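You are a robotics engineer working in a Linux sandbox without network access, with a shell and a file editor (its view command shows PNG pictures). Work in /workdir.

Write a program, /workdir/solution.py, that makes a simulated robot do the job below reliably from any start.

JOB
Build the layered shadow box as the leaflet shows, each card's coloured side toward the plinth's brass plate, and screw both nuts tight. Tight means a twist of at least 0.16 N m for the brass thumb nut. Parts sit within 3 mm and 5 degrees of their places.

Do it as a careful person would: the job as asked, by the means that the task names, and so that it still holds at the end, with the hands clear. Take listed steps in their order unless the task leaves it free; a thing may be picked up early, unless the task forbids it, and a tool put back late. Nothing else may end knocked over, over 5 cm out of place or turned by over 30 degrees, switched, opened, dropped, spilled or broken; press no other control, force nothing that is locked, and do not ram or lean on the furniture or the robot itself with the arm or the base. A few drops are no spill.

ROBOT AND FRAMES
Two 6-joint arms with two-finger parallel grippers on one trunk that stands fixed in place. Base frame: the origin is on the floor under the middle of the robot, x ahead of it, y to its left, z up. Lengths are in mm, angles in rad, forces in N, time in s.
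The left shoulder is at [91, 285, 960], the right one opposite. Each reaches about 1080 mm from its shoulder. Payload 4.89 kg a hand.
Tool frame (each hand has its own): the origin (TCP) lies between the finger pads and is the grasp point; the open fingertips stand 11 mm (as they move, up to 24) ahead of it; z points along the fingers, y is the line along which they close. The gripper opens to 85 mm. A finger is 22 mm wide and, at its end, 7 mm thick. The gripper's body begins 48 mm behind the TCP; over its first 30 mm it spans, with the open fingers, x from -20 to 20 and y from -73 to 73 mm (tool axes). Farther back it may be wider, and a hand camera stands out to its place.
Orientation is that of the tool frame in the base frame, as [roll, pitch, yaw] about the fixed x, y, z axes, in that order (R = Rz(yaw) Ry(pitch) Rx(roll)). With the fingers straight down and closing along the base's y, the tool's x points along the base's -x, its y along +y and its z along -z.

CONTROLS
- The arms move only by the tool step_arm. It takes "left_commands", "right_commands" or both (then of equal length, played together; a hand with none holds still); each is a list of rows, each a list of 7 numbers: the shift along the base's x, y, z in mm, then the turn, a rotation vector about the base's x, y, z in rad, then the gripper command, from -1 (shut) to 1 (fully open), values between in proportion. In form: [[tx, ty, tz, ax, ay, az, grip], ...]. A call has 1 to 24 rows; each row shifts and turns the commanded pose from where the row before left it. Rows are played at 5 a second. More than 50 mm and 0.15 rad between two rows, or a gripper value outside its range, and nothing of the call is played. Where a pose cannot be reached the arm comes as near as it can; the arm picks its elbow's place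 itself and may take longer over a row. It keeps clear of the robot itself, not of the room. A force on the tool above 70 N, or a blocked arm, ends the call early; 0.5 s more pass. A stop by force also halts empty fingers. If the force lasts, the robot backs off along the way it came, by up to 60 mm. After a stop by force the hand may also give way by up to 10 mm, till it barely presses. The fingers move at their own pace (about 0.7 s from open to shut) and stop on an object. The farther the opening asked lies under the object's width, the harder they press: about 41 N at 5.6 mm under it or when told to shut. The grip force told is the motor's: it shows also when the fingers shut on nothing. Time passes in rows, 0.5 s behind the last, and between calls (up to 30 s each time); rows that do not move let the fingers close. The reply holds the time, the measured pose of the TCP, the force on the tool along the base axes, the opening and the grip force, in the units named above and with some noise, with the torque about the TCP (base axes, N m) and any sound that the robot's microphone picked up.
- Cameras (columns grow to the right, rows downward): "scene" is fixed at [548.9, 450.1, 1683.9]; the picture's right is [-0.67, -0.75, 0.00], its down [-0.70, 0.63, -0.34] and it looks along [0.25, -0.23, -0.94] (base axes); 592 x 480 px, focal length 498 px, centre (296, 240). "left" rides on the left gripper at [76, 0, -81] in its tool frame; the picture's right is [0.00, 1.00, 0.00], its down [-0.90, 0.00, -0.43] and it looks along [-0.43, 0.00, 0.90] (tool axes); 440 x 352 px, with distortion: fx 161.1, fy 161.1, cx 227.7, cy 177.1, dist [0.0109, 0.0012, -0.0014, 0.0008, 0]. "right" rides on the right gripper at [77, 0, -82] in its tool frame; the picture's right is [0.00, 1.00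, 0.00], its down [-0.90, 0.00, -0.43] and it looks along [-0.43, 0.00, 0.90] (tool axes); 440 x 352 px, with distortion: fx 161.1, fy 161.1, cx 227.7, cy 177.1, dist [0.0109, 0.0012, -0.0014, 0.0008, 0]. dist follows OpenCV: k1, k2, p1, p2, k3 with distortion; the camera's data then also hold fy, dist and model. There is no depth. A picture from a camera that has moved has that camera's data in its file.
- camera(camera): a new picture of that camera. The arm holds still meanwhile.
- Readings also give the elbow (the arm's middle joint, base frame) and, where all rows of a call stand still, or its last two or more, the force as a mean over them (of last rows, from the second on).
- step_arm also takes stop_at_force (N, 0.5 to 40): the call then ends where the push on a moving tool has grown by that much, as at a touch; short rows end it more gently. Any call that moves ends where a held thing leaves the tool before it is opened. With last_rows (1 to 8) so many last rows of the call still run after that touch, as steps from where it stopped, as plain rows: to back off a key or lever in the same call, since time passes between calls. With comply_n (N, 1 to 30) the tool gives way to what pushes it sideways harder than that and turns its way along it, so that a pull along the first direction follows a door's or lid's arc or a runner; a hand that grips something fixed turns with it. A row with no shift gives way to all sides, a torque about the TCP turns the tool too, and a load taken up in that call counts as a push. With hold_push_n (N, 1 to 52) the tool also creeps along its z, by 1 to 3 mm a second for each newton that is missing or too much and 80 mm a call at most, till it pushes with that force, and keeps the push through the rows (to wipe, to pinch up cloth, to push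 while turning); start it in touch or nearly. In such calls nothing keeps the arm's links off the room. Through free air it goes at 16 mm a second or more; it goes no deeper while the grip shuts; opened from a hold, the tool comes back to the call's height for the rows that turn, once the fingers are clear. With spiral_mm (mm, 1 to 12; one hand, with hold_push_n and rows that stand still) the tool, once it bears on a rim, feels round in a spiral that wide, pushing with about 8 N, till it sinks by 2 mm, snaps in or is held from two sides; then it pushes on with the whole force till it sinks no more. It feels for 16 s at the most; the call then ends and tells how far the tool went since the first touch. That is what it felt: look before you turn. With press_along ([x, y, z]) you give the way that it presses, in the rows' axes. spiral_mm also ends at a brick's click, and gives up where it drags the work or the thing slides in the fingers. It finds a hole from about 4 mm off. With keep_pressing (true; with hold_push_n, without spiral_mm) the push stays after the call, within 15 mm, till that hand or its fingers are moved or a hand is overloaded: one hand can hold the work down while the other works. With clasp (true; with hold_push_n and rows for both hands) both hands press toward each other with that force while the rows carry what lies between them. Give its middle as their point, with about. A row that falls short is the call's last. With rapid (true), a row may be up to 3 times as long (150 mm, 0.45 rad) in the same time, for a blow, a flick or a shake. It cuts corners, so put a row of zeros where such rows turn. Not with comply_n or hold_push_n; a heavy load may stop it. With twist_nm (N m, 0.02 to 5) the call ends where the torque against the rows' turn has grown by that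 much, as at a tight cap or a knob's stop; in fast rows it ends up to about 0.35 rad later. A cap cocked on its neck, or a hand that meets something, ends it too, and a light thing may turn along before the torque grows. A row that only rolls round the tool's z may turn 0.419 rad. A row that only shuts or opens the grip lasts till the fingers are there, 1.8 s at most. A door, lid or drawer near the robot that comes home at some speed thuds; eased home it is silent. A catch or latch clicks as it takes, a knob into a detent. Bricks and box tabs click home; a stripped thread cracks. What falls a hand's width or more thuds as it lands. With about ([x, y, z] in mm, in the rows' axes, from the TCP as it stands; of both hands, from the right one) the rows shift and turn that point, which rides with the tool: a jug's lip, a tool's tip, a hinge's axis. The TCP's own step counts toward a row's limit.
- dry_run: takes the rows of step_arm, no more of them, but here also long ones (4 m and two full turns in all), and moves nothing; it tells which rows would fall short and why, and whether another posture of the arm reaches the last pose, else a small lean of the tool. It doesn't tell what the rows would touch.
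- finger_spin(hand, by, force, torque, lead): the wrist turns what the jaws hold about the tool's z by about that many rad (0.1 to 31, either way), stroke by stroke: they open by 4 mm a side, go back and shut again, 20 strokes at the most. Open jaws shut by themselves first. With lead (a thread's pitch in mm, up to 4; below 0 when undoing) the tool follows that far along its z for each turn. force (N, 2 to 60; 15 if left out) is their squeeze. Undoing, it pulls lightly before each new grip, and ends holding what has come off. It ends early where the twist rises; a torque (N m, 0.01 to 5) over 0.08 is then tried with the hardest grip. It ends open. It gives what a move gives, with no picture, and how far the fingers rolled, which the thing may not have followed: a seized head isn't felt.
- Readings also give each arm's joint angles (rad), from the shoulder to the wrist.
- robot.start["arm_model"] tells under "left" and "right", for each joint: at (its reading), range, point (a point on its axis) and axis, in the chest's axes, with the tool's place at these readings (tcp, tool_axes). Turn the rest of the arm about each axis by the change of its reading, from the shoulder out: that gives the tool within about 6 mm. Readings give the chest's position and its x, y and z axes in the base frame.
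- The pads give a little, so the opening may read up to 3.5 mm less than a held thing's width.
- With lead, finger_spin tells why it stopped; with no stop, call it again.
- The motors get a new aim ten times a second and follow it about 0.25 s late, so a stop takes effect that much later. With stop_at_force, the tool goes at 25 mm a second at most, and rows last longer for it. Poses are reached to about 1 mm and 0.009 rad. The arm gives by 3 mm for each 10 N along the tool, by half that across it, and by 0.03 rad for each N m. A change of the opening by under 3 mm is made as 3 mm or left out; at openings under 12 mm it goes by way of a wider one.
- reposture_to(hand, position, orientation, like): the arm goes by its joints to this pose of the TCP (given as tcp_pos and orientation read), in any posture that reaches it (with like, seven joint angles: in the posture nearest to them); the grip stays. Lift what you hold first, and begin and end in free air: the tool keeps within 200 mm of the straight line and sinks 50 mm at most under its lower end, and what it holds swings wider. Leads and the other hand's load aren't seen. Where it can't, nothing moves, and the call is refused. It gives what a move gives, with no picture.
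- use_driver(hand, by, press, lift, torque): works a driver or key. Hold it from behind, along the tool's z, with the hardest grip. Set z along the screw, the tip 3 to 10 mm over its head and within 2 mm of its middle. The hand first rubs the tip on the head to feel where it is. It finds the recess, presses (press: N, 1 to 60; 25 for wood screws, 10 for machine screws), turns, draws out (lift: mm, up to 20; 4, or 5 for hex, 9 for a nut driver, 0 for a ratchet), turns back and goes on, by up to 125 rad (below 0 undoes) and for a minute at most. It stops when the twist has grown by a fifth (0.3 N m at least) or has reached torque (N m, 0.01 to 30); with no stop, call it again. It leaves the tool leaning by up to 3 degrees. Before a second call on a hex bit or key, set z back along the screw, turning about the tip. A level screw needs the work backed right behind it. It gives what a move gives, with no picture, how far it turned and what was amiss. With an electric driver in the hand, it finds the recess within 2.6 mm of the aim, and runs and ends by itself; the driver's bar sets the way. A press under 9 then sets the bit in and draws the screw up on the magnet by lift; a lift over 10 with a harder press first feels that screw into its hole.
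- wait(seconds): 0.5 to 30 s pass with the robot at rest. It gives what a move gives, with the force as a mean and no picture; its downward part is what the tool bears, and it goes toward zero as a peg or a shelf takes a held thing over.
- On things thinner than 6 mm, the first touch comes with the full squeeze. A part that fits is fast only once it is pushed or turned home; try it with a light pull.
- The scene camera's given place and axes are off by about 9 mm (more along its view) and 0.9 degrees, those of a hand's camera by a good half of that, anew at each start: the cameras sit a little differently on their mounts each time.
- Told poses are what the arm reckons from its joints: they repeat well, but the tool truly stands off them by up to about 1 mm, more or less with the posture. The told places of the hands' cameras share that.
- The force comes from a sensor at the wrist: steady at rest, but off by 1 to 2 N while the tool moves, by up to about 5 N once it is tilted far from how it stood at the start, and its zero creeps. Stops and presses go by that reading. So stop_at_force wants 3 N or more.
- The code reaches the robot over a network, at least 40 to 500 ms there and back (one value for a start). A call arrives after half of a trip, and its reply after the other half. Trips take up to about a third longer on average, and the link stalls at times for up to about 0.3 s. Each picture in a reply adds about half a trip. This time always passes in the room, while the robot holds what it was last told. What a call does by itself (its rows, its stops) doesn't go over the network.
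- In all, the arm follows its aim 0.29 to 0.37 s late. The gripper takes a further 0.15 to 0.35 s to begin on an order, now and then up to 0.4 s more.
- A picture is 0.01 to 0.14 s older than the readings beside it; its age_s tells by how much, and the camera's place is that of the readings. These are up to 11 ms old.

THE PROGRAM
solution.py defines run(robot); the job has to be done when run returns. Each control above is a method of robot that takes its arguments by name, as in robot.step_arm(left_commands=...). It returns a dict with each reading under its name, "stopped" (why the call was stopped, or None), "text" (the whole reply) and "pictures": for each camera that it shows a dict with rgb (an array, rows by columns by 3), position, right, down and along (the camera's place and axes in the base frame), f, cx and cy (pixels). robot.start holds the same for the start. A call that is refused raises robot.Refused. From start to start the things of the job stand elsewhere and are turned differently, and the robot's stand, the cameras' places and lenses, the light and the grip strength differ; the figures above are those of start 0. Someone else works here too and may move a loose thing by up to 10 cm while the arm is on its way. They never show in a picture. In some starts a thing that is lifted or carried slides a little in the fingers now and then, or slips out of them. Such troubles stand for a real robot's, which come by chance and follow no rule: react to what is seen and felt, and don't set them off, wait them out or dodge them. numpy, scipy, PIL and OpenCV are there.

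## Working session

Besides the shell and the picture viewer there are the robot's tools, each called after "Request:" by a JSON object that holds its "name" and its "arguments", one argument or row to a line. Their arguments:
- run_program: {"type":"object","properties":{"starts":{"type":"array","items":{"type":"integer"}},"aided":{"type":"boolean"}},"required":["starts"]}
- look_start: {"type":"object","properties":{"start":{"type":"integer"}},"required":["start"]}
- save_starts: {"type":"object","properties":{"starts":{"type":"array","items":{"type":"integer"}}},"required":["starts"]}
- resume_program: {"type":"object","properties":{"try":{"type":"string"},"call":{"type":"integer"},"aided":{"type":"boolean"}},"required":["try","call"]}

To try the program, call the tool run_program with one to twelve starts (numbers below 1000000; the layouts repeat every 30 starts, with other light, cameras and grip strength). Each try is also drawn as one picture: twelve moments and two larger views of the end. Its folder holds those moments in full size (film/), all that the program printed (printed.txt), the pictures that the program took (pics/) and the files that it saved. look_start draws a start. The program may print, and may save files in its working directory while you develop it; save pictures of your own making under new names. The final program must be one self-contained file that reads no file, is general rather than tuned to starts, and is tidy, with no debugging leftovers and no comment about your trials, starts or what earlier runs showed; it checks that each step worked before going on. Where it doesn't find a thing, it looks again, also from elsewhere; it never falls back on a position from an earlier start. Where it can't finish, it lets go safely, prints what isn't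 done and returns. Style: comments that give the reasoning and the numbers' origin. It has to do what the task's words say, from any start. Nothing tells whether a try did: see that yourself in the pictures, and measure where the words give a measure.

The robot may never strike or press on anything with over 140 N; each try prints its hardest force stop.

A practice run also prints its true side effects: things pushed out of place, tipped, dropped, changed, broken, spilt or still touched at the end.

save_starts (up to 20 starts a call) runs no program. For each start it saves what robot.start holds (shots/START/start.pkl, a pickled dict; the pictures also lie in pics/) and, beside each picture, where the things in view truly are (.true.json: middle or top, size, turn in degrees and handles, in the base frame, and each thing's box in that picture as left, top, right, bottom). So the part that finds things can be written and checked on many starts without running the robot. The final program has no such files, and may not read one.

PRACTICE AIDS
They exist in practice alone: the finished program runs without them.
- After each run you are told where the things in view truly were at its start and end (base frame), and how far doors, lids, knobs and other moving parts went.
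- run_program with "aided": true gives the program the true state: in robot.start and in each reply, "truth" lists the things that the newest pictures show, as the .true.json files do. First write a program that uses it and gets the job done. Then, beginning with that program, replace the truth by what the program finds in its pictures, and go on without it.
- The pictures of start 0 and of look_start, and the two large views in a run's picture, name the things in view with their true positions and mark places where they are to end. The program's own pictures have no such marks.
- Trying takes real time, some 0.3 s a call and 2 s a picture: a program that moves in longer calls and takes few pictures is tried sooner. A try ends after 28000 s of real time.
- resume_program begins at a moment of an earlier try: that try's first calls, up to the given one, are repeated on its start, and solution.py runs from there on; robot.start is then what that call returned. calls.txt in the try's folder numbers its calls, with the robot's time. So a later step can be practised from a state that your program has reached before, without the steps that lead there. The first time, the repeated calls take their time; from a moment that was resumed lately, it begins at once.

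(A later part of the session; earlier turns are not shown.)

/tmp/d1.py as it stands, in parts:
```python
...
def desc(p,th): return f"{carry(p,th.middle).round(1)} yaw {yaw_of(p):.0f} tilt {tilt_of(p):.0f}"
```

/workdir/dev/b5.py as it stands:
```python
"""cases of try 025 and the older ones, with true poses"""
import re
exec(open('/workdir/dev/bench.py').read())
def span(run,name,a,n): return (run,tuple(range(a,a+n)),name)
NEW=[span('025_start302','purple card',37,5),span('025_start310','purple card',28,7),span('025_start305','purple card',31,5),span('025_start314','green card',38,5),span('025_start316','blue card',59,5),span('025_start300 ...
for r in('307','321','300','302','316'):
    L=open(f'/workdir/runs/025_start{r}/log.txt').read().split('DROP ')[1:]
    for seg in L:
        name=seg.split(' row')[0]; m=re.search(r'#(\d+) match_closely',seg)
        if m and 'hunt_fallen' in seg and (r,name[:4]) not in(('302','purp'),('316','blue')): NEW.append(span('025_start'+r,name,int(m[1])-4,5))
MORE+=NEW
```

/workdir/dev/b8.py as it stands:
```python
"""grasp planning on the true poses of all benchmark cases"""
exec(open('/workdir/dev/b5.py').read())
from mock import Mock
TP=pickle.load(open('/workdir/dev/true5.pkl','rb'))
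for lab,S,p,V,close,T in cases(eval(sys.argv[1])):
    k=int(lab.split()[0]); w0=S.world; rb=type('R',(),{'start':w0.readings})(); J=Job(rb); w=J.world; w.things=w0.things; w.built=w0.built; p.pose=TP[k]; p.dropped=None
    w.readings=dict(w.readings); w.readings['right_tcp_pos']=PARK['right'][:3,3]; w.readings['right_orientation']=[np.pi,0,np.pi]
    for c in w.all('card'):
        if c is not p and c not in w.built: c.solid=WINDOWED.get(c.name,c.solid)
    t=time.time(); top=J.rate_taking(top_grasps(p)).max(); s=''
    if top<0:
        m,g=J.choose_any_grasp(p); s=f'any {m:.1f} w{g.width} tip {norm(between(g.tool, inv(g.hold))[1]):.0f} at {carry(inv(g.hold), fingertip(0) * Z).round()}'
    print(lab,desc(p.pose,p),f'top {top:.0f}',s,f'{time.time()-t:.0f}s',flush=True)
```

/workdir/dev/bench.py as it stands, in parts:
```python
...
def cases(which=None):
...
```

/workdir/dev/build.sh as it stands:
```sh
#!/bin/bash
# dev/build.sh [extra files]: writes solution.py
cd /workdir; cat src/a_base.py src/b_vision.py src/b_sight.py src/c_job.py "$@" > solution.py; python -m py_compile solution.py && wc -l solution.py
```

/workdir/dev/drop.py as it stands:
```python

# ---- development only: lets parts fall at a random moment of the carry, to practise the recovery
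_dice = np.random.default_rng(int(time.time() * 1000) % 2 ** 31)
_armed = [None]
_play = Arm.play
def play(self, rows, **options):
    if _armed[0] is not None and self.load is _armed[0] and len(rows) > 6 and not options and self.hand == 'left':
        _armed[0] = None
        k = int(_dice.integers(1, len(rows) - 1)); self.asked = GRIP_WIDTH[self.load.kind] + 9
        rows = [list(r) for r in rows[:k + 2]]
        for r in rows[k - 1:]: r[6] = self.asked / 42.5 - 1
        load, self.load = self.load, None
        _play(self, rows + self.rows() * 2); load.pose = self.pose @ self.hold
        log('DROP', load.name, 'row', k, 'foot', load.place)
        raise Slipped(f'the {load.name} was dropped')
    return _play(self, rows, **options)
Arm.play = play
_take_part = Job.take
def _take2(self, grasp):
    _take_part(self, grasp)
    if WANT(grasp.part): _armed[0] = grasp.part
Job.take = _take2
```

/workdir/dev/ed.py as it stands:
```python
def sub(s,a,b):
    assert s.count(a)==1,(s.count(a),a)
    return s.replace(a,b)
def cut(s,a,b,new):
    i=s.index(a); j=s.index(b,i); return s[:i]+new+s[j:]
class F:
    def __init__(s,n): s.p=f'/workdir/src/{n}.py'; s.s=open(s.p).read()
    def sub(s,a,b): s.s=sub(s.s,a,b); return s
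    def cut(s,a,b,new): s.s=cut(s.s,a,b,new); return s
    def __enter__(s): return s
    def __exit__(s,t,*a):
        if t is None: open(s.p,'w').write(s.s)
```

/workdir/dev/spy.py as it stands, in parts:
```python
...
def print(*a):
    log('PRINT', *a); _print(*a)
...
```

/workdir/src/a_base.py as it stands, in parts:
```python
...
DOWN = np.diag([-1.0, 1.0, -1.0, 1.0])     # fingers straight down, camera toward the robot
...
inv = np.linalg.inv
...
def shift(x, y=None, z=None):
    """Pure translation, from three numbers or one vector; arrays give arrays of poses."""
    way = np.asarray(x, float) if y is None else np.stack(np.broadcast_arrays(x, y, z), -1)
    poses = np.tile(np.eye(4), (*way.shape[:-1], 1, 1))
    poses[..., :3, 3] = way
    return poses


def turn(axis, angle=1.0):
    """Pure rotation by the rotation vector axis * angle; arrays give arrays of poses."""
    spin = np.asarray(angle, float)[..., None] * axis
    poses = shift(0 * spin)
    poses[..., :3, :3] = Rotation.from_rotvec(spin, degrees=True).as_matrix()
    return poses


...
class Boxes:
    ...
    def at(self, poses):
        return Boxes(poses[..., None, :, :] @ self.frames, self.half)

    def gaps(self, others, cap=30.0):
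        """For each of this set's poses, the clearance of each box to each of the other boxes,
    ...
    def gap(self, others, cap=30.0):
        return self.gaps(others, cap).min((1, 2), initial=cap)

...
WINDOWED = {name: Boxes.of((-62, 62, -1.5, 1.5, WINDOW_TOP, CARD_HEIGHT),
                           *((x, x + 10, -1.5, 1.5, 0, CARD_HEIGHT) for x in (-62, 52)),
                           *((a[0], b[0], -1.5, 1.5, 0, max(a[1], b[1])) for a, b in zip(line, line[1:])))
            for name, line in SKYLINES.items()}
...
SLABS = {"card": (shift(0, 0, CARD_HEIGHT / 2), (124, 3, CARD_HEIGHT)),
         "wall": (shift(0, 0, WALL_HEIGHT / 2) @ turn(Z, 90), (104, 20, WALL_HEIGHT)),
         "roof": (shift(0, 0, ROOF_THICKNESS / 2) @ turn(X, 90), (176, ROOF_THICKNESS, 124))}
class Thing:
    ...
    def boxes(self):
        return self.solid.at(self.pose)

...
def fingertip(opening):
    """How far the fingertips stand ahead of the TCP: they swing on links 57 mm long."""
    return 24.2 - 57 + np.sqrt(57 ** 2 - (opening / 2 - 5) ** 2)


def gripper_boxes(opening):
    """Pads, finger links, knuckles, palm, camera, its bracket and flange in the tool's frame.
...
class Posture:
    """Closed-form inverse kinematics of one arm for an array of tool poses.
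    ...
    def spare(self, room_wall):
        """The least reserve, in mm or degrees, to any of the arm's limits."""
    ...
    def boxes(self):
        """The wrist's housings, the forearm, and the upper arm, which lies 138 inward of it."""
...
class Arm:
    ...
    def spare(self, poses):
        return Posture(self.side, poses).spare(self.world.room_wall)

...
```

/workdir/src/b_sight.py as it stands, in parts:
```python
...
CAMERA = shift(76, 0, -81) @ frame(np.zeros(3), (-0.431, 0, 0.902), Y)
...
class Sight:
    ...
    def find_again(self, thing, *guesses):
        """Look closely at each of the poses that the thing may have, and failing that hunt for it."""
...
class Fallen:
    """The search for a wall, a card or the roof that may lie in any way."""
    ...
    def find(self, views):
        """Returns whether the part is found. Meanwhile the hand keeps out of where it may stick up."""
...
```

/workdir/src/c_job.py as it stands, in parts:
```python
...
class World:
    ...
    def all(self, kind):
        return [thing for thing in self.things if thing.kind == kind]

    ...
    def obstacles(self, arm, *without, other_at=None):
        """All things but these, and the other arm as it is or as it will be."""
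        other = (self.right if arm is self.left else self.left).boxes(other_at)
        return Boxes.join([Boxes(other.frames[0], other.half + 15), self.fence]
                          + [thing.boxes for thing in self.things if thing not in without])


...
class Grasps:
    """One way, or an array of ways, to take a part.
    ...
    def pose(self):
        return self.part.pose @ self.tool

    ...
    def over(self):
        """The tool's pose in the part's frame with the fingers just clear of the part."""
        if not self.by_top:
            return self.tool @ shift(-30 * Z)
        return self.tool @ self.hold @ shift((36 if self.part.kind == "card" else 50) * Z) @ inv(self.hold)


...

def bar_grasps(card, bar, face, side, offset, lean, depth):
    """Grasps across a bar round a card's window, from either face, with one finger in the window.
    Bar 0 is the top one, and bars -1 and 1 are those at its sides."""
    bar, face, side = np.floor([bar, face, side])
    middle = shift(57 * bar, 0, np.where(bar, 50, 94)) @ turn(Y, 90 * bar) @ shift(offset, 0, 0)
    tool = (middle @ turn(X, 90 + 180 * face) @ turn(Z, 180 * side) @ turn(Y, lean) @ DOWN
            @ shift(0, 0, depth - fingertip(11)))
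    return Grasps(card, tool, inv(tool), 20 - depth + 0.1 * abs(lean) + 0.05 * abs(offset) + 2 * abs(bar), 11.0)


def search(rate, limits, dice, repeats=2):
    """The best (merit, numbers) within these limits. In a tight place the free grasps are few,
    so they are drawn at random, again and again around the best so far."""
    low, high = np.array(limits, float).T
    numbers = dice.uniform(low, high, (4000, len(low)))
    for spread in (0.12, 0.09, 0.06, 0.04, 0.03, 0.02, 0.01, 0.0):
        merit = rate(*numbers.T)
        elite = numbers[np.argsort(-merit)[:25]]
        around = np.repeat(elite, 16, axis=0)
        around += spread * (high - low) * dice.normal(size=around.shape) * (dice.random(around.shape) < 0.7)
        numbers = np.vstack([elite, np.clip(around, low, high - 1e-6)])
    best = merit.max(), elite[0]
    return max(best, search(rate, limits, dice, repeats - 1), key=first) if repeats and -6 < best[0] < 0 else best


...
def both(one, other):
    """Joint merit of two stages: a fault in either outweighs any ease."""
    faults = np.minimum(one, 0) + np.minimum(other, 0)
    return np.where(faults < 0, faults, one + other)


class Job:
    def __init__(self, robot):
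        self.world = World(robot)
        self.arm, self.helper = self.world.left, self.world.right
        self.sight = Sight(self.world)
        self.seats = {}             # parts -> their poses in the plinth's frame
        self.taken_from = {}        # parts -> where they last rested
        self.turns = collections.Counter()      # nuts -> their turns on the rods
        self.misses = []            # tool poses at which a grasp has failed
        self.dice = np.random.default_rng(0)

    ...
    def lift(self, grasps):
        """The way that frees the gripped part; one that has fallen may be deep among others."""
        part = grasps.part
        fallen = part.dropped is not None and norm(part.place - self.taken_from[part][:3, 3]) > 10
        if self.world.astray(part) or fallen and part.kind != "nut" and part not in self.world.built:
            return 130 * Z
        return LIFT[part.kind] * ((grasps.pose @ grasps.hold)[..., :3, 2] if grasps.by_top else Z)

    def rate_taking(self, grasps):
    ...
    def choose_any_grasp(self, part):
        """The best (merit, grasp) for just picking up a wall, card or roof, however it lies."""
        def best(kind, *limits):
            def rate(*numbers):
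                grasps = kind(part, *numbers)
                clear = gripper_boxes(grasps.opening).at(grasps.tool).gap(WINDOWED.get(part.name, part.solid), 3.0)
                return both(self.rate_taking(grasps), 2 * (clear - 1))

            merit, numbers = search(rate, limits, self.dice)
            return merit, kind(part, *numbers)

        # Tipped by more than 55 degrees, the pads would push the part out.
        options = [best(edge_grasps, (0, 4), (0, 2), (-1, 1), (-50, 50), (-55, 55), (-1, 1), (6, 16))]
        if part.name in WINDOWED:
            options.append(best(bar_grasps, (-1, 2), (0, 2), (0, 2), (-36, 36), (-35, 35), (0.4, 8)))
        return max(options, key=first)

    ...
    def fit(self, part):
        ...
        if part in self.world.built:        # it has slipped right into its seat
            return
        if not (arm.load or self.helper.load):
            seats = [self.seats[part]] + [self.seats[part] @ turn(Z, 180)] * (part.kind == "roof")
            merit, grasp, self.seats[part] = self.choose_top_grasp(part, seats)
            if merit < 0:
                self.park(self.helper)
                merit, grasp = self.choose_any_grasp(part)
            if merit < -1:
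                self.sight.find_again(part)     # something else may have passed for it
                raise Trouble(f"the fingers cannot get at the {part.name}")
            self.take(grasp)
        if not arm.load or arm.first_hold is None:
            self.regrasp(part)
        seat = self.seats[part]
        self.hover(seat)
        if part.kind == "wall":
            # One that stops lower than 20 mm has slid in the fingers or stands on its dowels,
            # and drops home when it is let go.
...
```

```bash
cd /workdir; export OMP_NUM_THREADS=1 OPENBLAS_NUM_THREADS=1
cat > /tmp/e3.py <<'EOF'
exec(open('/workdir/dev/ed.py').read())
with F('c_job') as f:
    f.cut('def bar_grasps(','def search(','''def bar_grasps(card, bar, face, side, offset, lean, depth):
    """Grasps across a bar round a card's window, from either face, with one finger in the window.

    Bar 0 is the top one, and bars -1 and 1 are those at its sides. The tool may lean along the
    bar; the pads' leading corners reach `depth` past the middle of its thickness.
    """
    bar, face, side = np.floor([bar, face, side])
    middle = shift(57 * bar, 0, np.where(bar, 55, 94)) @ turn(Y, 90 * bar) @ shift(offset, 0, 0)
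    tool = (middle @ turn(X, 90 + 180 * face) @ turn(Z, 180 * side) @ shift(0, 0, -depth) @ turn(Y, lean) @ DOWN
            @ shift(11 * np.clip(lean / 10, -1, 1), 0, -fingertip(11)))
    penalty = 18 - 0.7 * depth + (0.3 - 0.02 * depth) * abs(lean) + 0.05 * abs(offset) + 2 * abs(bar)
    return Grasps(card, tool, inv(tool), penalty, 11.0)


''')
    f.sub('(-36, 36), (-35, 35), (0.4, 8))','(-36, 36), (-70, 70), (0.4, 12))')
    f.sub('''            return 130 * Z
''','''            across = (part.pose @ SLABS[part.kind][0])[:3, 1]
            return 130 * Z + 40 * across[2] * across * (1, 1, 0)    # and away from what it leans on
''')
EOF
python /tmp/e3.py;  (python dev/b8.py "[24,27,31,0,4]" > /tmp/o2 2>&1 &) ; python dev/b8.py "[30,25,35,39,47]"; sleep 5; cat /tmp/o2
```

```text
25 286 green  [774. 485. 768.] y-90 t89 top -36 any 40.3 w11.0 tip 0 at [ 57. -11.  65.] 3s
30 302 purple [887. 436. 789.] y-90 t37 top -10 any -0.9 w11.0 tip 0 at [57.  8. 78.] 9s
35 300 blue c [952.  81. 765.] y-88 t96 top -215 any 31.7 w11.0 tip 0 at [57.  6. 63.] 3s
39 307 black  [787. 407. 759.] y-89 t90 top -111 any -0.1 w11.0 tip 0 at [-47.  -2.  94.] 6s
47 300 blue c [973.  81. 787.] y-90 t63 top -171 any 34.8 w11.0 tip 0 at [57. 12. 55.] 3s
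0 rt0 green  [884. 415. 767.] y-90 t91 top -158 any 34.1 w11.0 tip 0 at [35. 12. 94.] 5s
4 t14 pink c [742.  72. 760.] y-90 t98 top -50 any 32.9 w11.0 tip 0 at [57. -5. 74.] 4s
24 283 purple [882. 487. 793.] y-89 t28 top -10 any -4.5 w3 tip 28 at [54.  0. 93.] 9s
27 283 purple [882. 487. 792.] y-90 t28 top -10 any -4.8 w3 tip 32 at [44.  0. 89.] 9s
31 310 purple [879. 401. 804.] y-88 t26 top 37  0s
```

```bash
cd /workdir; export OMP_NUM_THREADS=1 OPENBLAS_NUM_THREADS=1
cat > /tmp/t1.py <<'EOF'
exec(open('/workdir/dev/b8.py').read().split("    t=time.time(); top")[0]+'''
    N=np.array(list(itertools.product((-1,1),(0,1),(0,1),range(-24,25,6),range(-70,71,10),(4,8,12))),float)
    g=bar_grasps(p,*N.T); g.opening=OP
    clear=gripper_boxes(g.opening).at(g.tool).gap(WINDOWED[p.name],3.0); sp=J.arm.spare(g.pose); m=J.rate_taking(g); b=both(m,2*(clear-1))
    names=['arm']*18+[t.name for t in w.things if t is not p for _ in t.solid.half]
    ok=np.flatnonzero((clear>1)&(abs(g.pose[:,2,2])>.6)&(g.pose[:,2,2]<0))
    for i in ok[np.argsort(-b[ok])][:6]:
        G=J.arm.boxes(g.pose[i][None],g.opening).gaps(w.obstacles(J.arm,p))[0]; a,c=np.unravel_index(G.argmin(),G.shape)
        print(N[i],g.pose[i,:3,2],'clear',clear[i].round(1),'spare',sp[i].round(),[round(J.arm.spare(q[None])[0]) for q in (p.pose@g.over[i],shift(J.lift(g))@g.pose[i])],'m',m[i].round(1),'gap',G.min().round(1),a,names[c])
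'''.replace('OP','float(sys.argv[2])'))
EOF
python /tmp/t1.py "[27,30]" 24
```

```text
[  1.   1.   0.   0. -60.   4.] [-0.03 -0.02 -1.  ] clear 3.0 spare 23.0 [23, 23] m -13.0 gap -12.0 2 wall
[  1.   1.   0.  -6. -60.   4.] [-0.03 -0.02 -1.  ] clear 3.0 spare 23.0 [23, 23] m -13.1 gap -12.1 2 wall
[  1.   1.   0. -12. -60.   4.] [-0.03 -0.02 -1.  ] clear 3.0 spare 23.0 [23, 23] m -13.2 gap -12.2 2 wall
[  1.   1.   0. -18. -60.   4.] [-0.03 -0.02 -1.  ] clear 3.0 spare 23.0 [23, 23] m -13.3 gap -12.3 2 wall
[  1.   1.   0.  -6. -60.   8.] [-0.03 -0.02 -1.  ] clear 3.0 spare 23.0 [23, 23] m -13.5 gap -12.5 2 wall
[  1.   1.   0. -12. -60.   8.] [-0.03 -0.02 -1.  ] clear 2.5 spare 23.0 [23, 23] m -13.6 gap -12.6 2 wall
[  1.   1.   0. -24. -50.   4.] [-0.06 -0.01 -1.  ] clear 1.9 spare 19.0 [19, 19] m -1.0 gap 0.0 2 wall
[  1.   1.   1. -24.  50.   4.] [-0.06 -0.01 -1.  ] clear 1.9 spare -5.0 [-5, -5] m -3.7 gap 0.0 6 wall
[  1.   1.   0. -18. -50.   4.] [-0.06 -0.01 -1.  ] clear 3.0 spare 19.0 [19, 19] m -4.1 gap -3.1 3 wall
[  1.   1.   0. -18. -50.   8.] [-0.06 -0.01 -1.  ] clear 2.7 spare 19.0 [19, 19] m -6.5 gap -5.5 3 wall
[  1.   1.   1. -18.  50.   4.] [-0.06 -0.01 -1.  ] clear 3.0 spare -5.0 [-5, -5] m -6.8 gap -3.1 7 wall
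[  1.   1.   0. -18. -60.   4.] [ 0.12 -0.01 -0.99] clear 3.0 spare 20.0 [20, 19] m -6.9 gap -5.9 9 plinth
```

```bash
cd /workdir; export OMP_NUM_THREADS=1 OPENBLAS_NUM_THREADS=1
cat > /tmp/e3.py <<'EOF'
exec(open('/workdir/dev/ed.py').read())
with F('c_job') as f:
    f.cut('def bar_grasps(','def search(','''def bar_grasps(card, bar, face, side, offset, lean, tip, depth):
    """Grasps across a bar round a card's window, from either face, with one finger in the window.

    Bar 0 is the top one, and bars -1 and 1 are those at its sides. The tool may lean along the
    bar and be tipped about it. Both pads reach at least `depth` past the middle of its thickness.
    """
    bar, face, side = np.floor([bar, face, side])
    middle = (shift(57 * bar, 0, np.where(bar, 55, 94)) @ turn(Y, 90 * bar) @ shift(offset, 0, 0)
              @ turn(X, 90 + 180 * face) @ turn(Z, 180 * side))
    tool = (shift(0, 0, -depth - 0.1 * abs(tip)) @ turn(Y, lean) @ DOWN
            @ shift(11 * np.clip(lean / 10, -1, 1), 0, -fingertip(11)))
    penalty = (18 - 0.7 * depth + (0.3 - 0.02 * depth) * abs(lean) + 0.4 * abs(tip) + 0.05 * abs(offset)
               + 2 * abs(bar))
    # The squeeze squares a bar this thin up only in part.
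    return Grasps(card, middle @ turn(X, tip) @ tool, inv(middle @ turn(X, tip / 2) @ tool), penalty, 11.0)


''')
    f.sub('''            options.append(best(bar_grasps, (-1, 2), (0, 2), (0, 2), (-36, 36), (-70, 70), (0.4, 12)))
''','''            options += [best(bar_grasps, (bar, bar + 1), (0, 2), (0, 2), (-36, 36), (-70, 70), (-20, 20), (0.4, 12))
                        for bar in (-1, 0, 1)]
''')
s=open('/workdir/dev/b8.py').read()
s=s.replace("""Z).round()}'""","""Z).round()} z {g.pose[:3,2].round(1)}'""")
open('/workdir/dev/b8.py','w').write(s)
EOF
python /tmp/e3.py;  (python dev/b8.py "[24,27,0,4]" > /tmp/o2 2>&1 &) ; python dev/b8.py "[30,25,35,39,47]"; sleep 5; cat /tmp/o2
```

```text
25 286 green  [774. 485. 768.] y-90 t89 top -36 any 40.3 w11.0 tip 0 at [ 57. -11.  66.] z [-0.1 -0.  -1. ] 9s
30 302 purple [887. 436. 789.] y-90 t37 top -10 any 8.6 w11.0 tip 1 at [57.  5. 70.] z [-0.1 -0.  -1. ] 9s
35 300 blue c [952.  81. 765.] y-88 t96 top -215 any 31.7 w11.0 tip 0 at [57.  6. 63.] z [ 0.4 -0.  -0.9] 9s
39 307 black  [787. 407. 759.] y-89 t90 top -111 any 30.2 w11.0 tip 6 at [-58.   9.  30.] z [ 0.   0.3 -0.9] 10s
47 300 blue c [973.  81. 787.] y-90 t63 top -171 any 34.8 w11.0 tip 0 at [57. 12. 55.] z [ 0.4  0.  -0.9] 10s
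0 rt0 green  [884. 415. 767.] y-90 t91 top -158 any 32.3 w11.0 tip 1 at [36.  7. 94.] z [-0. -0. -1.] 11s
4 t14 pink c [742.  72. 760.] y-90 t98 top -50 any 32.8 w11.0 tip 0 at [57. -5. 74.] z [-0. -0. -1.] 9s
24 283 purple [882. 487. 793.] y-89 t28 top -10 any -4.4 w11.0 tip 2 at [57.  9. 86.] z [ 0.  0. -1.] 13s
27 283 purple [882. 487. 792.] y-90 t28 top -10 any -4.8 w11.0 tip 1 at [57.  9. 86.] z [ 0. -0. -1.] 13s
```

```bash
cd /workdir; export OMP_NUM_THREADS=1 OPENBLAS_NUM_THREADS=1
cat > /tmp/t1.py <<'EOF'
exec(open('/workdir/dev/b8.py').read().split("    t=time.time(); top")[0]+'''
    names=['arm']*18+[t.name for t in w.things if t is not p for _ in t.solid.half]
    print([desc(t.pose,t) for t in w.all('card')+w.all('wall')],w.room_wall)
    for OP,bar in itertools.product((24,19),(-1,1)):
        def rate(*N):
            g=bar_grasps(p,*N); g.opening=OP
            return both(J.rate_taking(g),2*(gripper_boxes(g.opening).at(g.tool).gap(WINDOWED[p.name],3.0)-1))
        m,N=search(rate,((bar,bar+1),(0,2),(0,2),(-36,36),(-70,70),(-25,25),(.4,12)),J.dice); g=bar_grasps(p,*N)
        G=J.arm.boxes(g.pose[None],OP).gaps(w.obstacles(J.arm,p))[0]; P=Posture(1,g.pose[None])
        print(OP,round(m,1),N.round(1),'clear',gripper_boxes(OP).at(g.tool).gap(WINDOWED[p.name],3.0),'spare',J.arm.spare(g.pose[None]),P.stretch,P.wrist[0,1].round(),{(int(a),names[c]):float(G[a,c].round(1)) for a,c in zip(*np.nonzero(G<2))})
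''')
EOF
python /tmp/t1.py "[27]"
```

```text
['[796. 323. 819.] y86 t0', '[810. 322. 819.] y86 t0', '[882. 487. 792.] y-90 t28', '[930. 123. 799.] y-90 t0', '[860. 487. 799.] y-90 t0', '[720. 487. 799.] y-90 t0', '[862. 123. 799.] y-90 t0', '[833. 253. 820.] y86 t0', '[843. 387. 820.] y-94 t0'] 654.4620722360563
24 -7.8 [ -0.9   1.5   0.1   8.7  46.  -22.1   0.4] clear [1.08] spare [-14.82] [785.21] 581.0 {(6, 'green card'): 1.5}
24 -4.8 [  1.8   1.3   0.1 -36.  -61.9   2.9   0.4] clear [-1.38] spare [29.15] [715.51] 537.0 {(2, 'wall'): 1.0, (4, 'green card'): 1.7}
19 -6.6 [ -0.8   1.4   0.1   8.8  46.2 -23.2   0.4] clear [1.] spare [-12.18] [782.96] 579.0 {(6, 'green card'): 1.4}
19 -5.4 [  1.1   1.7   0.  -36.  -61.9   2.1   0.4] clear [-1.68] spare [27.59] [715.7] 539.0 {(2, 'wall'): 1.0, (4, 'green card'): 1.5}
```

```bash
cd /workdir; export OMP_NUM_THREADS=1 OPENBLAS_NUM_THREADS=1
cat > /tmp/e3.py <<'EOF'
exec(open('/workdir/dev/ed.py').read())
with F('c_job') as f:
    f.sub('''    tool = (shift(0, 0, -depth - 0.1 * abs(tip)) @ turn(Y, lean) @ DOWN
''','''    tool = (shift(0, 0, -depth - 0.1 * abs(tip) - 0.06 * abs(lean)) @ turn(Y, lean) @ DOWN
''')
    f.sub('''    bar and be tipped about it. Both pads reach at least `depth` past the middle of its thickness.
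''','''    bar and be tipped about it. The pads reach `depth` past the middle of the bar's thickness, and
    farther where only a corner of them gets there.
''')
    f.sub('(18 - 0.7 * depth + (0.3 - 0.02 * depth) * abs(lean) + 0.4 * abs(tip) + 0.05 * abs(offset)\n               + 2 * abs(bar))','19 - depth + 0.12 * abs(lean) + 0.4 * abs(tip) + 0.05 * abs(offset) + 2 * abs(bar)')
    f.sub('(-20, 20), (0.4, 12))','(-20, 20), (0.4, 8))')
    f.sub('''            if merit < -1:
                self.sight.find_again(part)     # something else may have passed for it
''','''            # The hand's boxes have up to 6 mm of air, which is used once new looks show no other way.
            if merit < -min(1 + 2.5 * self.baffled[part], 6):
                self.baffled[part] += 1
                self.sight.find_again(part)     # something else may have passed for it
''')
    f.sub('''        self.misses = []   ''','''        self.baffled = collections.Counter()    # parts -> how often no grasp was found
        self.misses = []   ''')
EOF
python /tmp/e3.py;  (python dev/b8.py "[24,39,0]" > /tmp/o2 2>&1 &) ; python dev/b8.py "[30,35]"; cd /tmp; python /workdir/dev/mock.py 0 | tail -3; cat /tmp/o2; cd /workdir; dev/build.sh dev/spy.py dev/drop.py dev/want.py; rm -rf /tmp/src_026; cp -r src /tmp/src_026
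```

```text
30 302 purple [887. 436. 789.] y-90 t37 top -10 any 11.0 w11.0 tip 1 at [57.  5. 70.] z [-0.1 -0.  -1. ] 9s
35 300 blue c [952.  81. 765.] y-88 t96 top -215 any 29.3 w11.0 tip 0 at [57.  4. 65.] z [ 0.4 -0.  -0.9] 9s
  t=539.0 nut tcp [811.1 416.9 777.9] z [ 6.6  1.7 -7.3] x [-0.7 -0.1 -0.7] spare [26.2]
   at nut [670. 255. 749.] 0 11  t=556.1 nut tcp [670.  255.  776.3] z [  0.   0. -10.] x [-1.  0.  0.] spare [65.]
 | OK | sim 715.4 calls 206 cpu 48.5
0 rt0 green  [884. 415. 767.] y-90 t91 top -158 any 29.1 w11.0 tip 0 at [-6. -1. 94.] z [-0.   0.2 -1. ] 8s
24 283 purple [882. 487. 793.] y-89 t28 top -10 any -4.5 w3 tip 28 at [54.  0. 93.] z [-0. -0. -1.] 10s
39 307 black  [787. 407. 759.] y-89 t90 top -111 any 31.2 w11.0 tip 5 at [-58.   9.  29.] z [ 0.   0.3 -0.9] 9s
2868 solution.py
```

```bash
cd /workdir; export OMP_NUM_THREADS=1 OPENBLAS_NUM_THREADS=1
cat > dev/mockhunt.py <<'EOF'
"""runs Fallen.find with a kinematic arm and replayed pictures; prints the eyes chosen"""
exec(open('/workdir/dev/b5.py').read())
from mock import Mock
class M(Mock):
    def __init__(s,st): s.start=s.st=dict(st); s.calls=0; s.width=None
for lab,S,p,V,close,T in cases(eval(sys.argv[1])):
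    w=S.world; w.robot=M(w.readings); pics=itertools.cycle(V+close); t=time.time()
    def look(hand='left'):
        e=w.left.pose@CAMERA; print('  eye',e[:3,3].round(),e[:3,2].round(1),'tcp z',w.left.pose[2,3].round()); v=copy.copy(next(pics)); return v
    S.look=look; print(lab,'lost',p.pose[:3,3].round(),'true',T['centre']); print(Fallen(S,p).find([]),desc(p.pose,p),round(time.time()-t))
EOF
(python dev/mockhunt.py "[30]" > /tmp/o2 2>&1 &); python dev/mockhunt.py "[36]"; sleep 15; cat /tmp/o2
```

```text
36 307 yellow lost [821. 316. 749.] true [889.0, 366.0, 865.0]
  eye [622. 275. 912.] [ 0.8  0.  -0.6] tcp z 848.0
  eye [622. 275. 912.] [ 0.8  0.  -0.6] tcp z 848.0
  eye [622. 275. 912.] [ 0.8  0.  -0.6] tcp z 848.0
  eye [622. 275. 912.] [ 0.8  0.  -0.6] tcp z 848.0
  eye [622. 275. 912.] [ 0.8  0.  -0.6] tcp z 848.0
  eye [622. 275. 912.] [ 0.8  0.  -0.6] tcp z 848.0
  eye [622. 275. 912.] [ 0.8  0.  -0.6] tcp z 848.0
  eye [622. 275. 912.] [ 0.8  0.  -0.6] tcp z 848.0
  eye [622. 275. 912.] [ 0.8  0.  -0.6] tcp z 848.0
  eye [622. 275. 912.] [ 0.8  0.  -0.6] tcp z 848.0
True [890. 367. 864.] y-86 t108 76
30 302 purple lost [910. 436. 749.] true [885.0, 437.0, 791.0]
  eye [699. 331. 913.] [ 0.6  0.1 -0.8] tcp z 815.0
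  eye [699. 331. 913.] [ 0.6  0.1 -0.8] tcp z 815.0
  eye [699. 331. 913.] [ 0.6  0.1 -0.8] tcp z 815.0
  eye [699. 331. 913.] [ 0.6  0.1 -0.8] tcp z 815.0
  eye [699. 331. 913.] [ 0.6  0.1 -0.8] tcp z 815.0
  eye [699. 331. 913.] [ 0.6  0.1 -0.8] tcp z 815.0
True [886. 436. 788.] y-90 t35 38
```

```bash
cd /workdir; export OMP_NUM_THREADS=1 OPENBLAS_NUM_THREADS=1
sed -i 's/w=S.world; w.robot=M(w.readings);/w=S.world; w.robot=M(w.readings); w.left.__dict__.pop("travel",0);/' dev/mockhunt.py
(python dev/mockhunt.py "[30]" > /tmp/o2 2>&1 &); python dev/mockhunt.py "[36]"; sleep 5; cat /tmp/o2
```

```text
36 307 yellow lost [821. 316. 749.] true [889.0, 366.0, 865.0]
  eye [621. 275. 913.] [ 0.4  0.5 -0.8] tcp z 819.0
  eye [ 709.  346. 1019.] [-0.1  0.4 -0.9] tcp z 930.0
  eye [ 812.  378. 1097.] [-0.3  0.5 -0.8] tcp z 1026.0
  eye [ 928.  295. 1097.] [-0.3  0.5 -0.8] tcp z 1026.0
  eye [ 919.  317. 1069.] [-0.4  0.4 -0.8] tcp z 1003.0
  eye [ 919.  317. 1069.] [-0.4  0.4 -0.8] tcp z 1003.0
  eye [563. 159. 913.] [ 0.6  0.3 -0.7] tcp z 831.0
  eye [ 853.  406. 1097.] [-0.4 -0.1 -0.9] tcp z 1008.0
  eye [ 940.  337. 1066.] [-0.5  0.4 -0.8] tcp z 1002.0
  eye [ 940.  337. 1066.] [-0.5  0.4 -0.8] tcp z 1002.0
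True [890. 367. 864.] y-86 t108 104
30 302 purple lost [910. 436. 749.] true [885.0, 437.0, 791.0]
  eye [ 830.  407. 1019.] [-0.  -0.2 -1. ] tcp z 919.0
  eye [ 831.  467. 1019.] [-0.  -0.2 -1. ] tcp z 919.0
  eye [ 908.  453. 1019.] [-0.  -0.2 -1. ] tcp z 919.0
  eye [ 954.  360. 1019.] [-0.2 -0.  -1. ] tcp z 922.0
  eye [938. 436. 996.] [-0.5 -0.3 -0.8] tcp z 925.0
  eye [938. 436. 996.] [-0.5 -0.3 -0.8] tcp z 925.0
True [886. 436. 788.] y-90 t35 40
```

Request:
{"name": "run_program", "arguments": {
  "starts": [330,343,348,339,349,334,336,347],
  "aided": true
}}

```text
start 330: the program ran to its end; ended at 1824 s after 579 calls; force stops 0; side effects: none; picture: runs/026_start330/film.png
truly, at the start (base frame, mm): weighted plinth middle [855.0, 255.0, 820.0], turned -90.0 degrees; grooved side wall middle [719.0, 73.0, 799.0], turned 180.0 degrees; grooved side wall middle [659.0, 73.0, 799.0], turned 0.0 degrees; yellow sky card middle [790.0, 437.0, 799.0], turned -90.0 degrees; pink mountain card middle [795.0, 73.0, 799.0], turned -90.0 degrees; purple hill card middle [930.0, 437.0, 799.0], turned -90.0 degrees; blue sail card middle [930.0, 73.0, 799.0], turned -90.0 degrees; green tree card middle [860.0, 437.0, 799.0], turned -90.0 degrees; black grass card middle [720.0, 437.0, 799.0], turned -90.0 degrees; clear pane middle [862.0, 73.0, 799.0], turned -90.0 degrees; crested roof middle [694.0, 255.0, 768.0], turned -90.0 degrees; brass thumb nut middle [635.0, 558.0, 747.0], turned 175.0 degrees; brass thumb nut middle [822.0, 420.0, 756.0], turned 10.0 degrees
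truly, at the end (base frame, mm): weighted plinth middle [855.0, 255.0, 820.0], turned -90.0 degrees; grooved side wall middle [855.0, 188.0, 819.0], turned 90.0 degrees; grooved side wall middle [855.0, 322.0, 819.0], turned -90.0 degrees; yellow sky card middle [898.0, 256.0, 819.0], turned -90.0 degrees; pink mountain card middle [883.0, 255.0, 819.0], turned -90.0 degrees; purple hill card middle [869.0, 256.0, 819.0], turned -90.0 degrees; blue sail card middle [855.0, 255.0, 819.0], turned -90.0 degrees; green tree card middle [842.0, 255.0, 819.0], turned -90.0 degrees; black grass card middle [827.0, 255.0, 819.0], turned -90.0 degrees; clear pane middle [814.0, 255.0, 819.0], turned -90.0 degrees; crested roof middle [855.0, 254.0, 889.0], turned -90.0 degrees; brass thumb nut middle [635.0, 558.0, 747.0], turned 175.0 degrees; brass thumb nut middle [822.0, 420.0, 756.0], turned 10.0 degrees
Looking for it, because the yellow card was dropped.
Trying again, because the fingers cannot get at the yellow card.
Trying again, because the fingers cannot get at the yellow card.
Trying again, because the fingers met something on their way to the yellow card.
Trying again, because the fingers cannot get at the yellow card.
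Trying again, because the fingers cannot get at the yellow card.
Trying again, because the purple card is not where it was.
Looking for it, because the blue card was dropped.
Looking for it, because the clear pane was dropped.
The shadow box is built and both nuts are tight.

start 343: the program ran to its end; ended at 746 s after 231 calls; force stops 0; side effects: none; picture: runs/026_start343/film.png
truly, at the start (base frame, mm): weighted plinth middle [838.0, 320.0, 820.0], turned 86.0 degrees; grooved side wall middle [719.0, 123.0, 799.0], turned 180.0 degrees; grooved side wall middle [659.0, 123.0, 799.0], turned 0.0 degrees; yellow sky card middle [790.0, 487.0, 799.0], turned -90.0 degrees; pink mountain card middle [795.0, 123.0, 799.0], turned -90.0 degrees; purple hill card middle [930.0, 487.0, 799.0], turned -90.0 degrees; blue sail card middle [930.0, 123.0, 799.0], turned -90.0 degrees; green tree card middle [860.0, 487.0, 799.0], turned -90.0 degrees; black grass card middle [720.0, 487.0, 799.0], turned -90.0 degrees; clear pane middle [862.0, 123.0, 799.0], turned -90.0 degrees; crested roof middle [694.0, 305.0, 768.0], turned -90.0 degrees; brass thumb nut middle [624.0, 534.0, 756.0], turned -155.0 degrees; brass thumb nut middle [687.0, 549.0, 756.0], turned 141.0 degrees
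truly, at the end (base frame, mm): weighted plinth middle [838.0, 320.0, 820.0], turned 86.0 degrees; grooved side wall middle [833.0, 253.0, 819.0], turned 86.0 degrees; grooved side wall middle [843.0, 387.0, 819.0], turned -94.0 degrees; yellow sky card middle [796.0, 323.0, 819.0], turned 86.0 degrees; pink mountain card middle [632.0, 219.0, 759.0], turned 31.0 degrees; purple hill card middle [930.0, 487.0, 799.0], turned -90.0 degrees; blue sail card middle [930.0, 123.0, 799.0], turned -90.0 degrees; green tree card middle [860.0, 487.0, 799.0], turned -90.0 degrees; black grass card middle [720.0, 487.0, 799.0], turned -90.0 degrees; clear pane middle [862.0, 123.0, 799.0], turned -90.0 degrees; crested roof middle [694.0, 305.0, 768.0], turned -90.0 degrees; brass thumb nut middle [624.0, 534.0, 756.0], turned -155.0 degrees; brass thumb nut middle [687.0, 549.0, 756.0], turned 141.0 degrees
Looking for it, because the pink card was dropped.
Trying again, because there is no room to pass the pink card from hand to hand.
Trying again, because there is no room to pass the pink card from hand to hand.
Trying again, because there is no room to pass the pink card from hand to hand.
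Trying again, because there is no room to pass the pink card from hand to hand.
Trying again, because there is no room to pass the pink card from hand to hand.
Trying again, because there is no room to pass the pink card from hand to hand.
Trying again, because there is no room to pass the pink card from hand to hand.
Trying again, because there is no room to pass the pink card from hand to hand.
Trying again, because there is no room to pass the pink card from hand to hand.
Stopped, because ten attempts with the pink card have failed. Not fitted: pink card, purple card, blue card, green card, black card, clear pane, roof, nut, nut.

start 348: the program ran to its end; ended at 1150 s after 376 calls; force stops 0; side effects: none; picture: runs/026_start348/film.png
truly, at the start (base frame, mm): weighted plinth middle [870.0, 242.0, 820.0], turned -176.0 degrees; grooved side wall middle [719.0, 73.0, 799.0], turned 180.0 degrees; grooved side wall middle [659.0, 73.0, 799.0], turned 0.0 degrees; yellow sky card middle [790.0, 437.0, 799.0], turned -90.0 degrees; pink mountain card middle [795.0, 73.0, 799.0], turned -90.0 degrees; purple hill card middle [930.0, 437.0, 799.0], turned -90.0 degrees; blue sail card middle [930.0, 73.0, 799.0], turned -90.0 degrees; green tree card middle [860.0, 437.0, 799.0], turned -90.0 degrees; black grass card middle [720.0, 437.0, 799.0], turned -90.0 degrees; clear pane middle [862.0, 73.0, 799.0], turned -90.0 degrees; crested roof middle [694.0, 255.0, 768.0], turned -90.0 degrees; brass thumb nut middle [626.0, 524.0, 752.0], turned 1.0 degrees; brass thumb nut middle [678.0, 480.0, 756.0], turned -142.0 degrees
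truly, at the end (base frame, mm): weighted plinth middle [865.0, 255.0, 820.0], turned -93.0 degrees; grooved side wall middle [867.0, 322.0, 819.0], turned -92.0 degrees; grooved side wall middle [862.0, 188.0, 819.0], turned 88.0 degrees; yellow sky card middle [906.0, 254.0, 819.0], turned -93.0 degrees; pink mountain card middle [893.0, 254.0, 819.0], turned -93.0 degrees; purple hill card middle [879.0, 255.0, 819.0], turned -92.0 degrees; blue sail card middle [615.0, 158.0, 753.0], turned -90.0 degrees; green tree card middle [860.0, 437.0, 799.0], turned -90.0 degrees; black grass card middle [720.0, 437.0, 799.0], turned -90.0 degrees; clear pane middle [862.0, 73.0, 799.0], turned -90.0 degrees; crested roof middle [694.0, 255.0, 768.0], turned -90.0 degrees; brass thumb nut middle [652.0, 395.0, 761.0], turned 11.0 degrees; brass thumb nut middle [678.0, 480.0, 756.0], turned -142.0 degrees
Looking for it, because the yellow card was dropped.
Looking for it, because the purple card was dropped.
Trying again, because the purple card does not go into its grooves.
Looking for it, because the blue card was dropped.
Trying again, because there is no room to pass the blue card from hand to hand.
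Trying again, because there is no room to pass the blue card from hand to hand.
Trying again, because there is no room to pass the blue card from hand to hand.
Trying again, because there is no room to pass the blue card from hand to hand.
Trying again, because there is no room to pass the blue card from hand to hand.
Trying again, because there is no room to pass the blue card from hand to hand.
Trying again, because there is no room to pass the blue card from hand to hand.
Trying again, because there is no room to pass the blue card from hand to hand.
Trying again, because there is no room to pass the blue card from hand to hand.
Stopped, because ten attempts with the blue card have failed. Not fitted: blue card, green card, black card, clear pane, roof, nut, nut.

start 339: the program ran to its end; ended at 1346 s after 514 calls; force stops 0; side effects: none; picture: runs/026_start339/film.png
truly, at the start (base frame, mm): weighted plinth middle [905.0, 305.0, 820.0], turned -90.0 degrees; grooved side wall middle [769.0, 123.0, 799.0], turned 180.0 degrees; grooved side wall middle [709.0, 123.0, 799.0], turned 0.0 degrees; yellow sky card middle [840.0, 487.0, 799.0], turned -90.0 degrees; pink mountain card middle [845.0, 123.0, 799.0], turned -90.0 degrees; purple hill card middle [980.0, 487.0, 799.0], turned -90.0 degrees; blue sail card middle [980.0, 123.0, 799.0], turned -90.0 degrees; green tree card middle [910.0, 487.0, 799.0], turned -90.0 degrees; black grass card middle [770.0, 487.0, 799.0], turned -90.0 degrees; clear pane middle [912.0, 123.0, 799.0], turned -90.0 degrees; crested roof middle [744.0, 305.0, 768.0], turned -90.0 degrees; brass thumb nut middle [948.0, 514.0, 756.0], turned 10.0 degrees; brass thumb nut middle [727.0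, 516.0, 756.0], turned 81.0 degrees
truly, at the end (base frame, mm): weighted plinth middle [877.0, 304.0, 820.0], turned -88.0 degrees; grooved side wall middle [880.0, 237.0, 819.0], turned 92.0 degrees; grooved side wall middle [876.0, 371.0, 819.0], turned -89.0 degrees; yellow sky card middle [919.0, 306.0, 819.0], turned -89.0 degrees; pink mountain card middle [905.0, 305.0, 819.0], turned -88.0 degrees; purple hill card middle [891.0, 305.0, 819.0], turned -89.0 degrees; blue sail card middle [878.0, 304.0, 819.0], turned -89.0 degrees; green tree card middle [863.0, 303.0, 819.0], turned -88.0 degrees; black grass card middle [849.0, 304.0, 819.0], turned -89.0 degrees; clear pane middle [836.0, 302.0, 819.0], turned -88.0 degrees; crested roof middle [877.0, 305.0, 889.0], turned 92.0 degrees; brass thumb nut middle [948.0, 514.0, 756.0], turned 10.0 degrees; brass thumb nut middle [727.0, 516.0, 756.0], turned 81.0 degrees
Looking for it, because the wall was dropped.
Trying again, because the left arm fell short of its goal.
Looking for it, because the green card was dropped.
Looking for it, because the clear pane was dropped.
The shadow box is built and both nuts are tight.

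start 349: the program ran to its end; ended at 1802 s after 528 calls; force stops 0; side effects: none; picture: runs/026_start349/film.png
truly, at the start (base frame, mm): weighted plinth middle [855.0, 355.0, 820.0], turned -90.0 degrees; grooved side wall middle [719.0, 173.0, 799.0], turned 180.0 degrees; grooved side wall middle [659.0, 173.0, 799.0], turned 0.0 degrees; yellow sky card middle [790.0, 537.0, 799.0], turned -90.0 degrees; pink mountain card middle [795.0, 173.0, 799.0], turned -90.0 degrees; purple hill card middle [930.0, 537.0, 799.0], turned -90.0 degrees; blue sail card middle [930.0, 173.0, 799.0], turned -90.0 degrees; green tree card middle [860.0, 537.0, 799.0], turned -90.0 degrees; black grass card middle [720.0, 537.0, 799.0], turned -90.0 degrees; clear pane middle [862.0, 173.0, 799.0], turned -90.0 degrees; crested roof middle [694.0, 355.0, 768.0], turned -90.0 degrees; brass thumb nut middle [682.0, 505.0, 756.0], turned 76.0 degrees; brass thumb nut middle [601.0, 549.0, 751.0], turned -105.0 degrees
truly, at the end (base frame, mm): weighted plinth middle [855.0, 355.0, 820.0], turned -90.0 degrees; grooved side wall middle [855.0, 288.0, 819.0], turned 90.0 degrees; grooved side wall middle [855.0, 422.0, 819.0], turned -90.0 degrees; yellow sky card middle [897.0, 355.0, 819.0], turned -90.0 degrees; pink mountain card middle [883.0, 355.0, 819.0], turned -90.0 degrees; purple hill card middle [869.0, 355.0, 819.0], turned -90.0 degrees; blue sail card middle [855.0, 355.0, 819.0], turned -90.0 degrees; green tree card middle [840.0, 355.0, 819.0], turned -90.0 degrees; black grass card middle [827.0, 356.0, 819.0], turned -90.0 degrees; clear pane middle [813.0, 354.0, 819.0], turned -90.0 degrees; crested roof middle [687.0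, 361.0, 769.0], turned -89.0 degrees; brass thumb nut middle [682.0, 505.0, 756.0], turned 76.0 degrees; brass thumb nut middle [601.0, 549.0, 751.0], turned -105.0 degrees; red hole punch knob middle [820.0, -440.0, 848.0], slid to -0.0 (shut 0.0, open 12.0); cream project board middle [790.0, 355.0, 754.0], turned -90.0 degrees
truly, parts that move: red hole punch knob slides from 0 (shut) to 12 (open) mm: -0 at the start, -0 to -0 on the way, -0 at the end
Trying again, because the purple card is not where it was.
Looking for it, because the roof was dropped.
Trying again, because the fingers closed to 0.0 mm on the roof.
Trying again, because the fingers closed to 0.0 mm on the roof.
Trying again, because the fingers closed to 0.0 mm on the roof.
Trying again, because the fingers closed to 0.0 mm on the roof.
Trying again, because the fingers closed to 0.0 mm on the roof.
Trying again, because the fingers closed to 0.0 mm on the roof.
Trying again, because the fingers closed to 0.0 mm on the roof.
Trying again, because the fingers closed to 0.0 mm on the roof.
Trying again, because the fingers closed to 0.0 mm on the roof.
Stopped, because ten attempts with the roof have failed. Not fitted: roof, nut, nut.

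start 334: the program ran to its end; ended at 920 s after 365 calls; force stops 0; side effects: none; picture: runs/026_start334/film.png
truly, at the start (base frame, mm): weighted plinth middle [855.0, 255.0, 820.0], turned -90.0 degrees; grooved side wall middle [719.0, 73.0, 799.0], turned 180.0 degrees; grooved side wall middle [659.0, 73.0, 799.0], turned 0.0 degrees; yellow sky card middle [790.0, 437.0, 799.0], turned -90.0 degrees; pink mountain card middle [795.0, 73.0, 799.0], turned -90.0 degrees; purple hill card middle [930.0, 437.0, 799.0], turned -90.0 degrees; blue sail card middle [930.0, 73.0, 799.0], turned -90.0 degrees; green tree card middle [860.0, 437.0, 799.0], turned -90.0 degrees; black grass card middle [720.0, 437.0, 799.0], turned -90.0 degrees; clear pane middle [862.0, 73.0, 799.0], turned -90.0 degrees; crested roof middle [694.0, 255.0, 768.0], turned -90.0 degrees; brass thumb nut middle [818.0, 557.0, 747.0], turned 111.0 degrees; brass thumb nut middle [601.0, 510.0, 749.0], turned 160.0 degrees
truly, at the end (base frame, mm): weighted plinth middle [855.0, 255.0, 820.0], turned -90.0 degrees; grooved side wall middle [855.0, 188.0, 819.0], turned 90.0 degrees; grooved side wall middle [855.0, 322.0, 819.0], turned -90.0 degrees; yellow sky card middle [897.0, 255.0, 819.0], turned -90.0 degrees; pink mountain card middle [883.0, 255.0, 819.0], turned -90.0 degrees; purple hill card middle [869.0, 254.0, 819.0], turned -91.0 degrees; blue sail card middle [855.0, 255.0, 819.0], turned -90.0 degrees; green tree card middle [841.0, 255.0, 819.0], turned -90.0 degrees; black grass card middle [827.0, 255.0, 819.0], turned -90.0 degrees; clear pane middle [812.0, 255.0, 819.0], turned -90.0 degrees; crested roof middle [855.0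, 255.0, 889.0], turned 90.0 degrees; brass thumb nut middle [818.0, 557.0, 747.0], turned 111.0 degrees; brass thumb nut middle [601.0, 510.0, 749.0], turned 160.0 degrees
Looking for it, because the pink card was dropped.
Looking for it, because the green card was dropped.
Looking for it, because the roof was dropped.
The shadow box is built and both nuts are tight.

start 336: the program ran to its end; ended at 1680 s after 518 calls; force stops 0; side effects: none; picture: runs/026_start336/film.png
truly, at the start (base frame, mm): weighted plinth middle [855.0, 255.0, 820.0], turned -90.0 degrees; grooved side wall middle [719.0, 73.0, 799.0], turned 180.0 degrees; grooved side wall middle [659.0, 73.0, 799.0], turned 0.0 degrees; yellow sky card middle [790.0, 437.0, 799.0], turned -90.0 degrees; pink mountain card middle [795.0, 73.0, 799.0], turned -90.0 degrees; purple hill card middle [930.0, 437.0, 799.0], turned -90.0 degrees; blue sail card middle [930.0, 73.0, 799.0], turned -90.0 degrees; green tree card middle [860.0, 437.0, 799.0], turned -90.0 degrees; black grass card middle [720.0, 437.0, 799.0], turned -90.0 degrees; clear pane middle [862.0, 73.0, 799.0], turned -90.0 degrees; crested roof middle [694.0, 255.0, 768.0], turned -90.0 degrees; brass thumb nut middle [1017.0, 530.0, 747.0], turned 109.0 degrees; brass thumb nut middle [902.0, 475.0, 756.0], turned -3.0 degrees; cream project board middle [790.0, 255.0, 754.0], turned -90.0 degrees
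truly, at the end (base frame, mm): weighted plinth middle [855.0, 255.0, 820.0], turned -90.0 degrees; grooved side wall middle [855.0, 188.0, 819.0], turned 90.0 degrees; grooved side wall middle [855.0, 322.0, 819.0], turned -90.0 degrees; yellow sky card middle [897.0, 254.0, 819.0], turned -90.0 degrees; pink mountain card middle [883.0, 255.0, 819.0], turned -90.0 degrees; purple hill card middle [869.0, 255.0, 819.0], turned -90.0 degrees; blue sail card middle [855.0, 255.0, 819.0], turned -90.0 degrees; green tree card middle [795.0, 434.0, 761.0], turned -91.0 degrees; black grass card middle [720.0, 437.0, 799.0], turned -90.0 degrees; clear pane middle [862.0, 73.0, 799.0], turned -90.0 degrees; crested roof middle [697.0, 254.0, 768.0], turned -90.0 degrees; brass thumb nut middle [1017.0, 530.0, 747.0], turned 109.0 degrees; brass thumb nut middle [902.0, 475.0, 756.0], turned -3.0 degrees
Looking for it, because the purple card was dropped.
Trying again, because the purple card does not go into its grooves.
Looking for it, because the blue card was dropped.
Looking for it, because the green card was dropped.
Trying again, because the fingers met something on their way to the green card.
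Trying again, because the fingers met something on their way to the green card.
Trying again, because the fingers met something on their way to the green card.
Trying again, because the fingers met something on their way to the green card.
Trying again, because the fingers closed to 0.0 mm on the green card.
Trying again, because the fingers closed to 0.0 mm on the green card.
Trying again, because the fingers closed to 0.0 mm on the green card.
Trying again, because the fingers met something on their way to the green card.
Trying again, because the fingers met something on their way to the green card.
Stopped, because ten attempts with the green card have failed. Not fitted: green card, black card, clear pane, roof, nut, nut.

start 347: the program ran to its end; ended at 1028 s after 309 calls; force stops 0; side effects: none; picture: runs/026_start347/film.png
truly, at the start (base frame, mm): weighted plinth middle [853.0, 259.0, 820.0], turned -90.0 degrees; grooved side wall middle [717.0, 77.0, 799.0], turned -180.0 degrees; grooved side wall middle [657.0, 77.0, 799.0], turned 0.0 degrees; yellow sky card middle [788.0, 441.0, 799.0], turned -90.0 degrees; pink mountain card middle [793.0, 77.0, 799.0], turned -90.0 degrees; purple hill card middle [928.0, 442.0, 799.0], turned -90.0 degrees; blue sail card middle [928.0, 78.0, 799.0], turned -90.0 degrees; green tree card middle [858.0, 441.0, 799.0], turned -90.0 degrees; black grass card middle [718.0, 441.0, 799.0], turned -90.0 degrees; clear pane middle [860.0, 77.0, 799.0], turned -90.0 degrees; crested roof middle [685.0, 214.0, 768.0], turned -176.0 degrees; brass thumb nut middle [947.0, 553.0, 747.0], turned 22.0 degrees; brass thumb nut middle [613.0, 318.0, 756.0], turned 60.0 degrees; cream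 project board middle [788.0, 259.0, 754.0], turned -90.0 degrees
truly, at the end (base frame, mm): weighted plinth middle [855.0, 258.0, 820.0], turned -88.0 degrees; grooved side wall middle [857.0, 191.0, 819.0], turned 92.0 degrees; grooved side wall middle [853.0, 325.0, 819.0], turned -88.0 degrees; yellow sky card middle [897.0, 260.0, 819.0], turned -88.0 degrees; pink mountain card middle [883.0, 259.0, 819.0], turned -89.0 degrees; purple hill card middle [643.0, 362.0, 760.0], turned -87.0 degrees; blue sail card middle [928.0, 78.0, 799.0], turned -90.0 degrees; green tree card middle [858.0, 441.0, 799.0], turned -90.0 degrees; black grass card middle [718.0, 441.0, 799.0], turned -90.0 degrees; clear pane middle [860.0, 77.0, 799.0], turned -90.0 degrees; crested roof middle [685.0, 214.0, 768.0], turned -176.0 degrees; brass thumb nut middle [947.0, 553.0, 747.0], turned 22.0 degrees; brass thumb nut middle [613.0, 318.0, 756.0], turned 60.0 degrees
Looking for it, because the wall was dropped.
Looking for it, because the wall slipped out of the fingers.
Looking for it, because the pink card was dropped.
Looking for it, because the purple card was dropped.
Trying again, because there is no room to pass the purple card from hand to hand.
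Trying again, because there is no room to pass the purple card from hand to hand.
Trying again, because there is no room to pass the purple card from hand to hand.
Trying again, because there is no room to pass the purple card from hand to hand.
Trying again, because there is no room to pass the purple card from hand to hand.
Trying again, because there is no room to pass the purple card from hand to hand.
Trying again, because there is no room to pass the purple card from hand to hand.
Trying again, because there is no room to pass the purple card from hand to hand.
Trying again, because there is no room to pass the purple card from hand to hand.
Stopped, because ten attempts with the purple card have failed. Not fitted: purple card, blue card, green card, black card, clear pane, roof, nut, nut.
```

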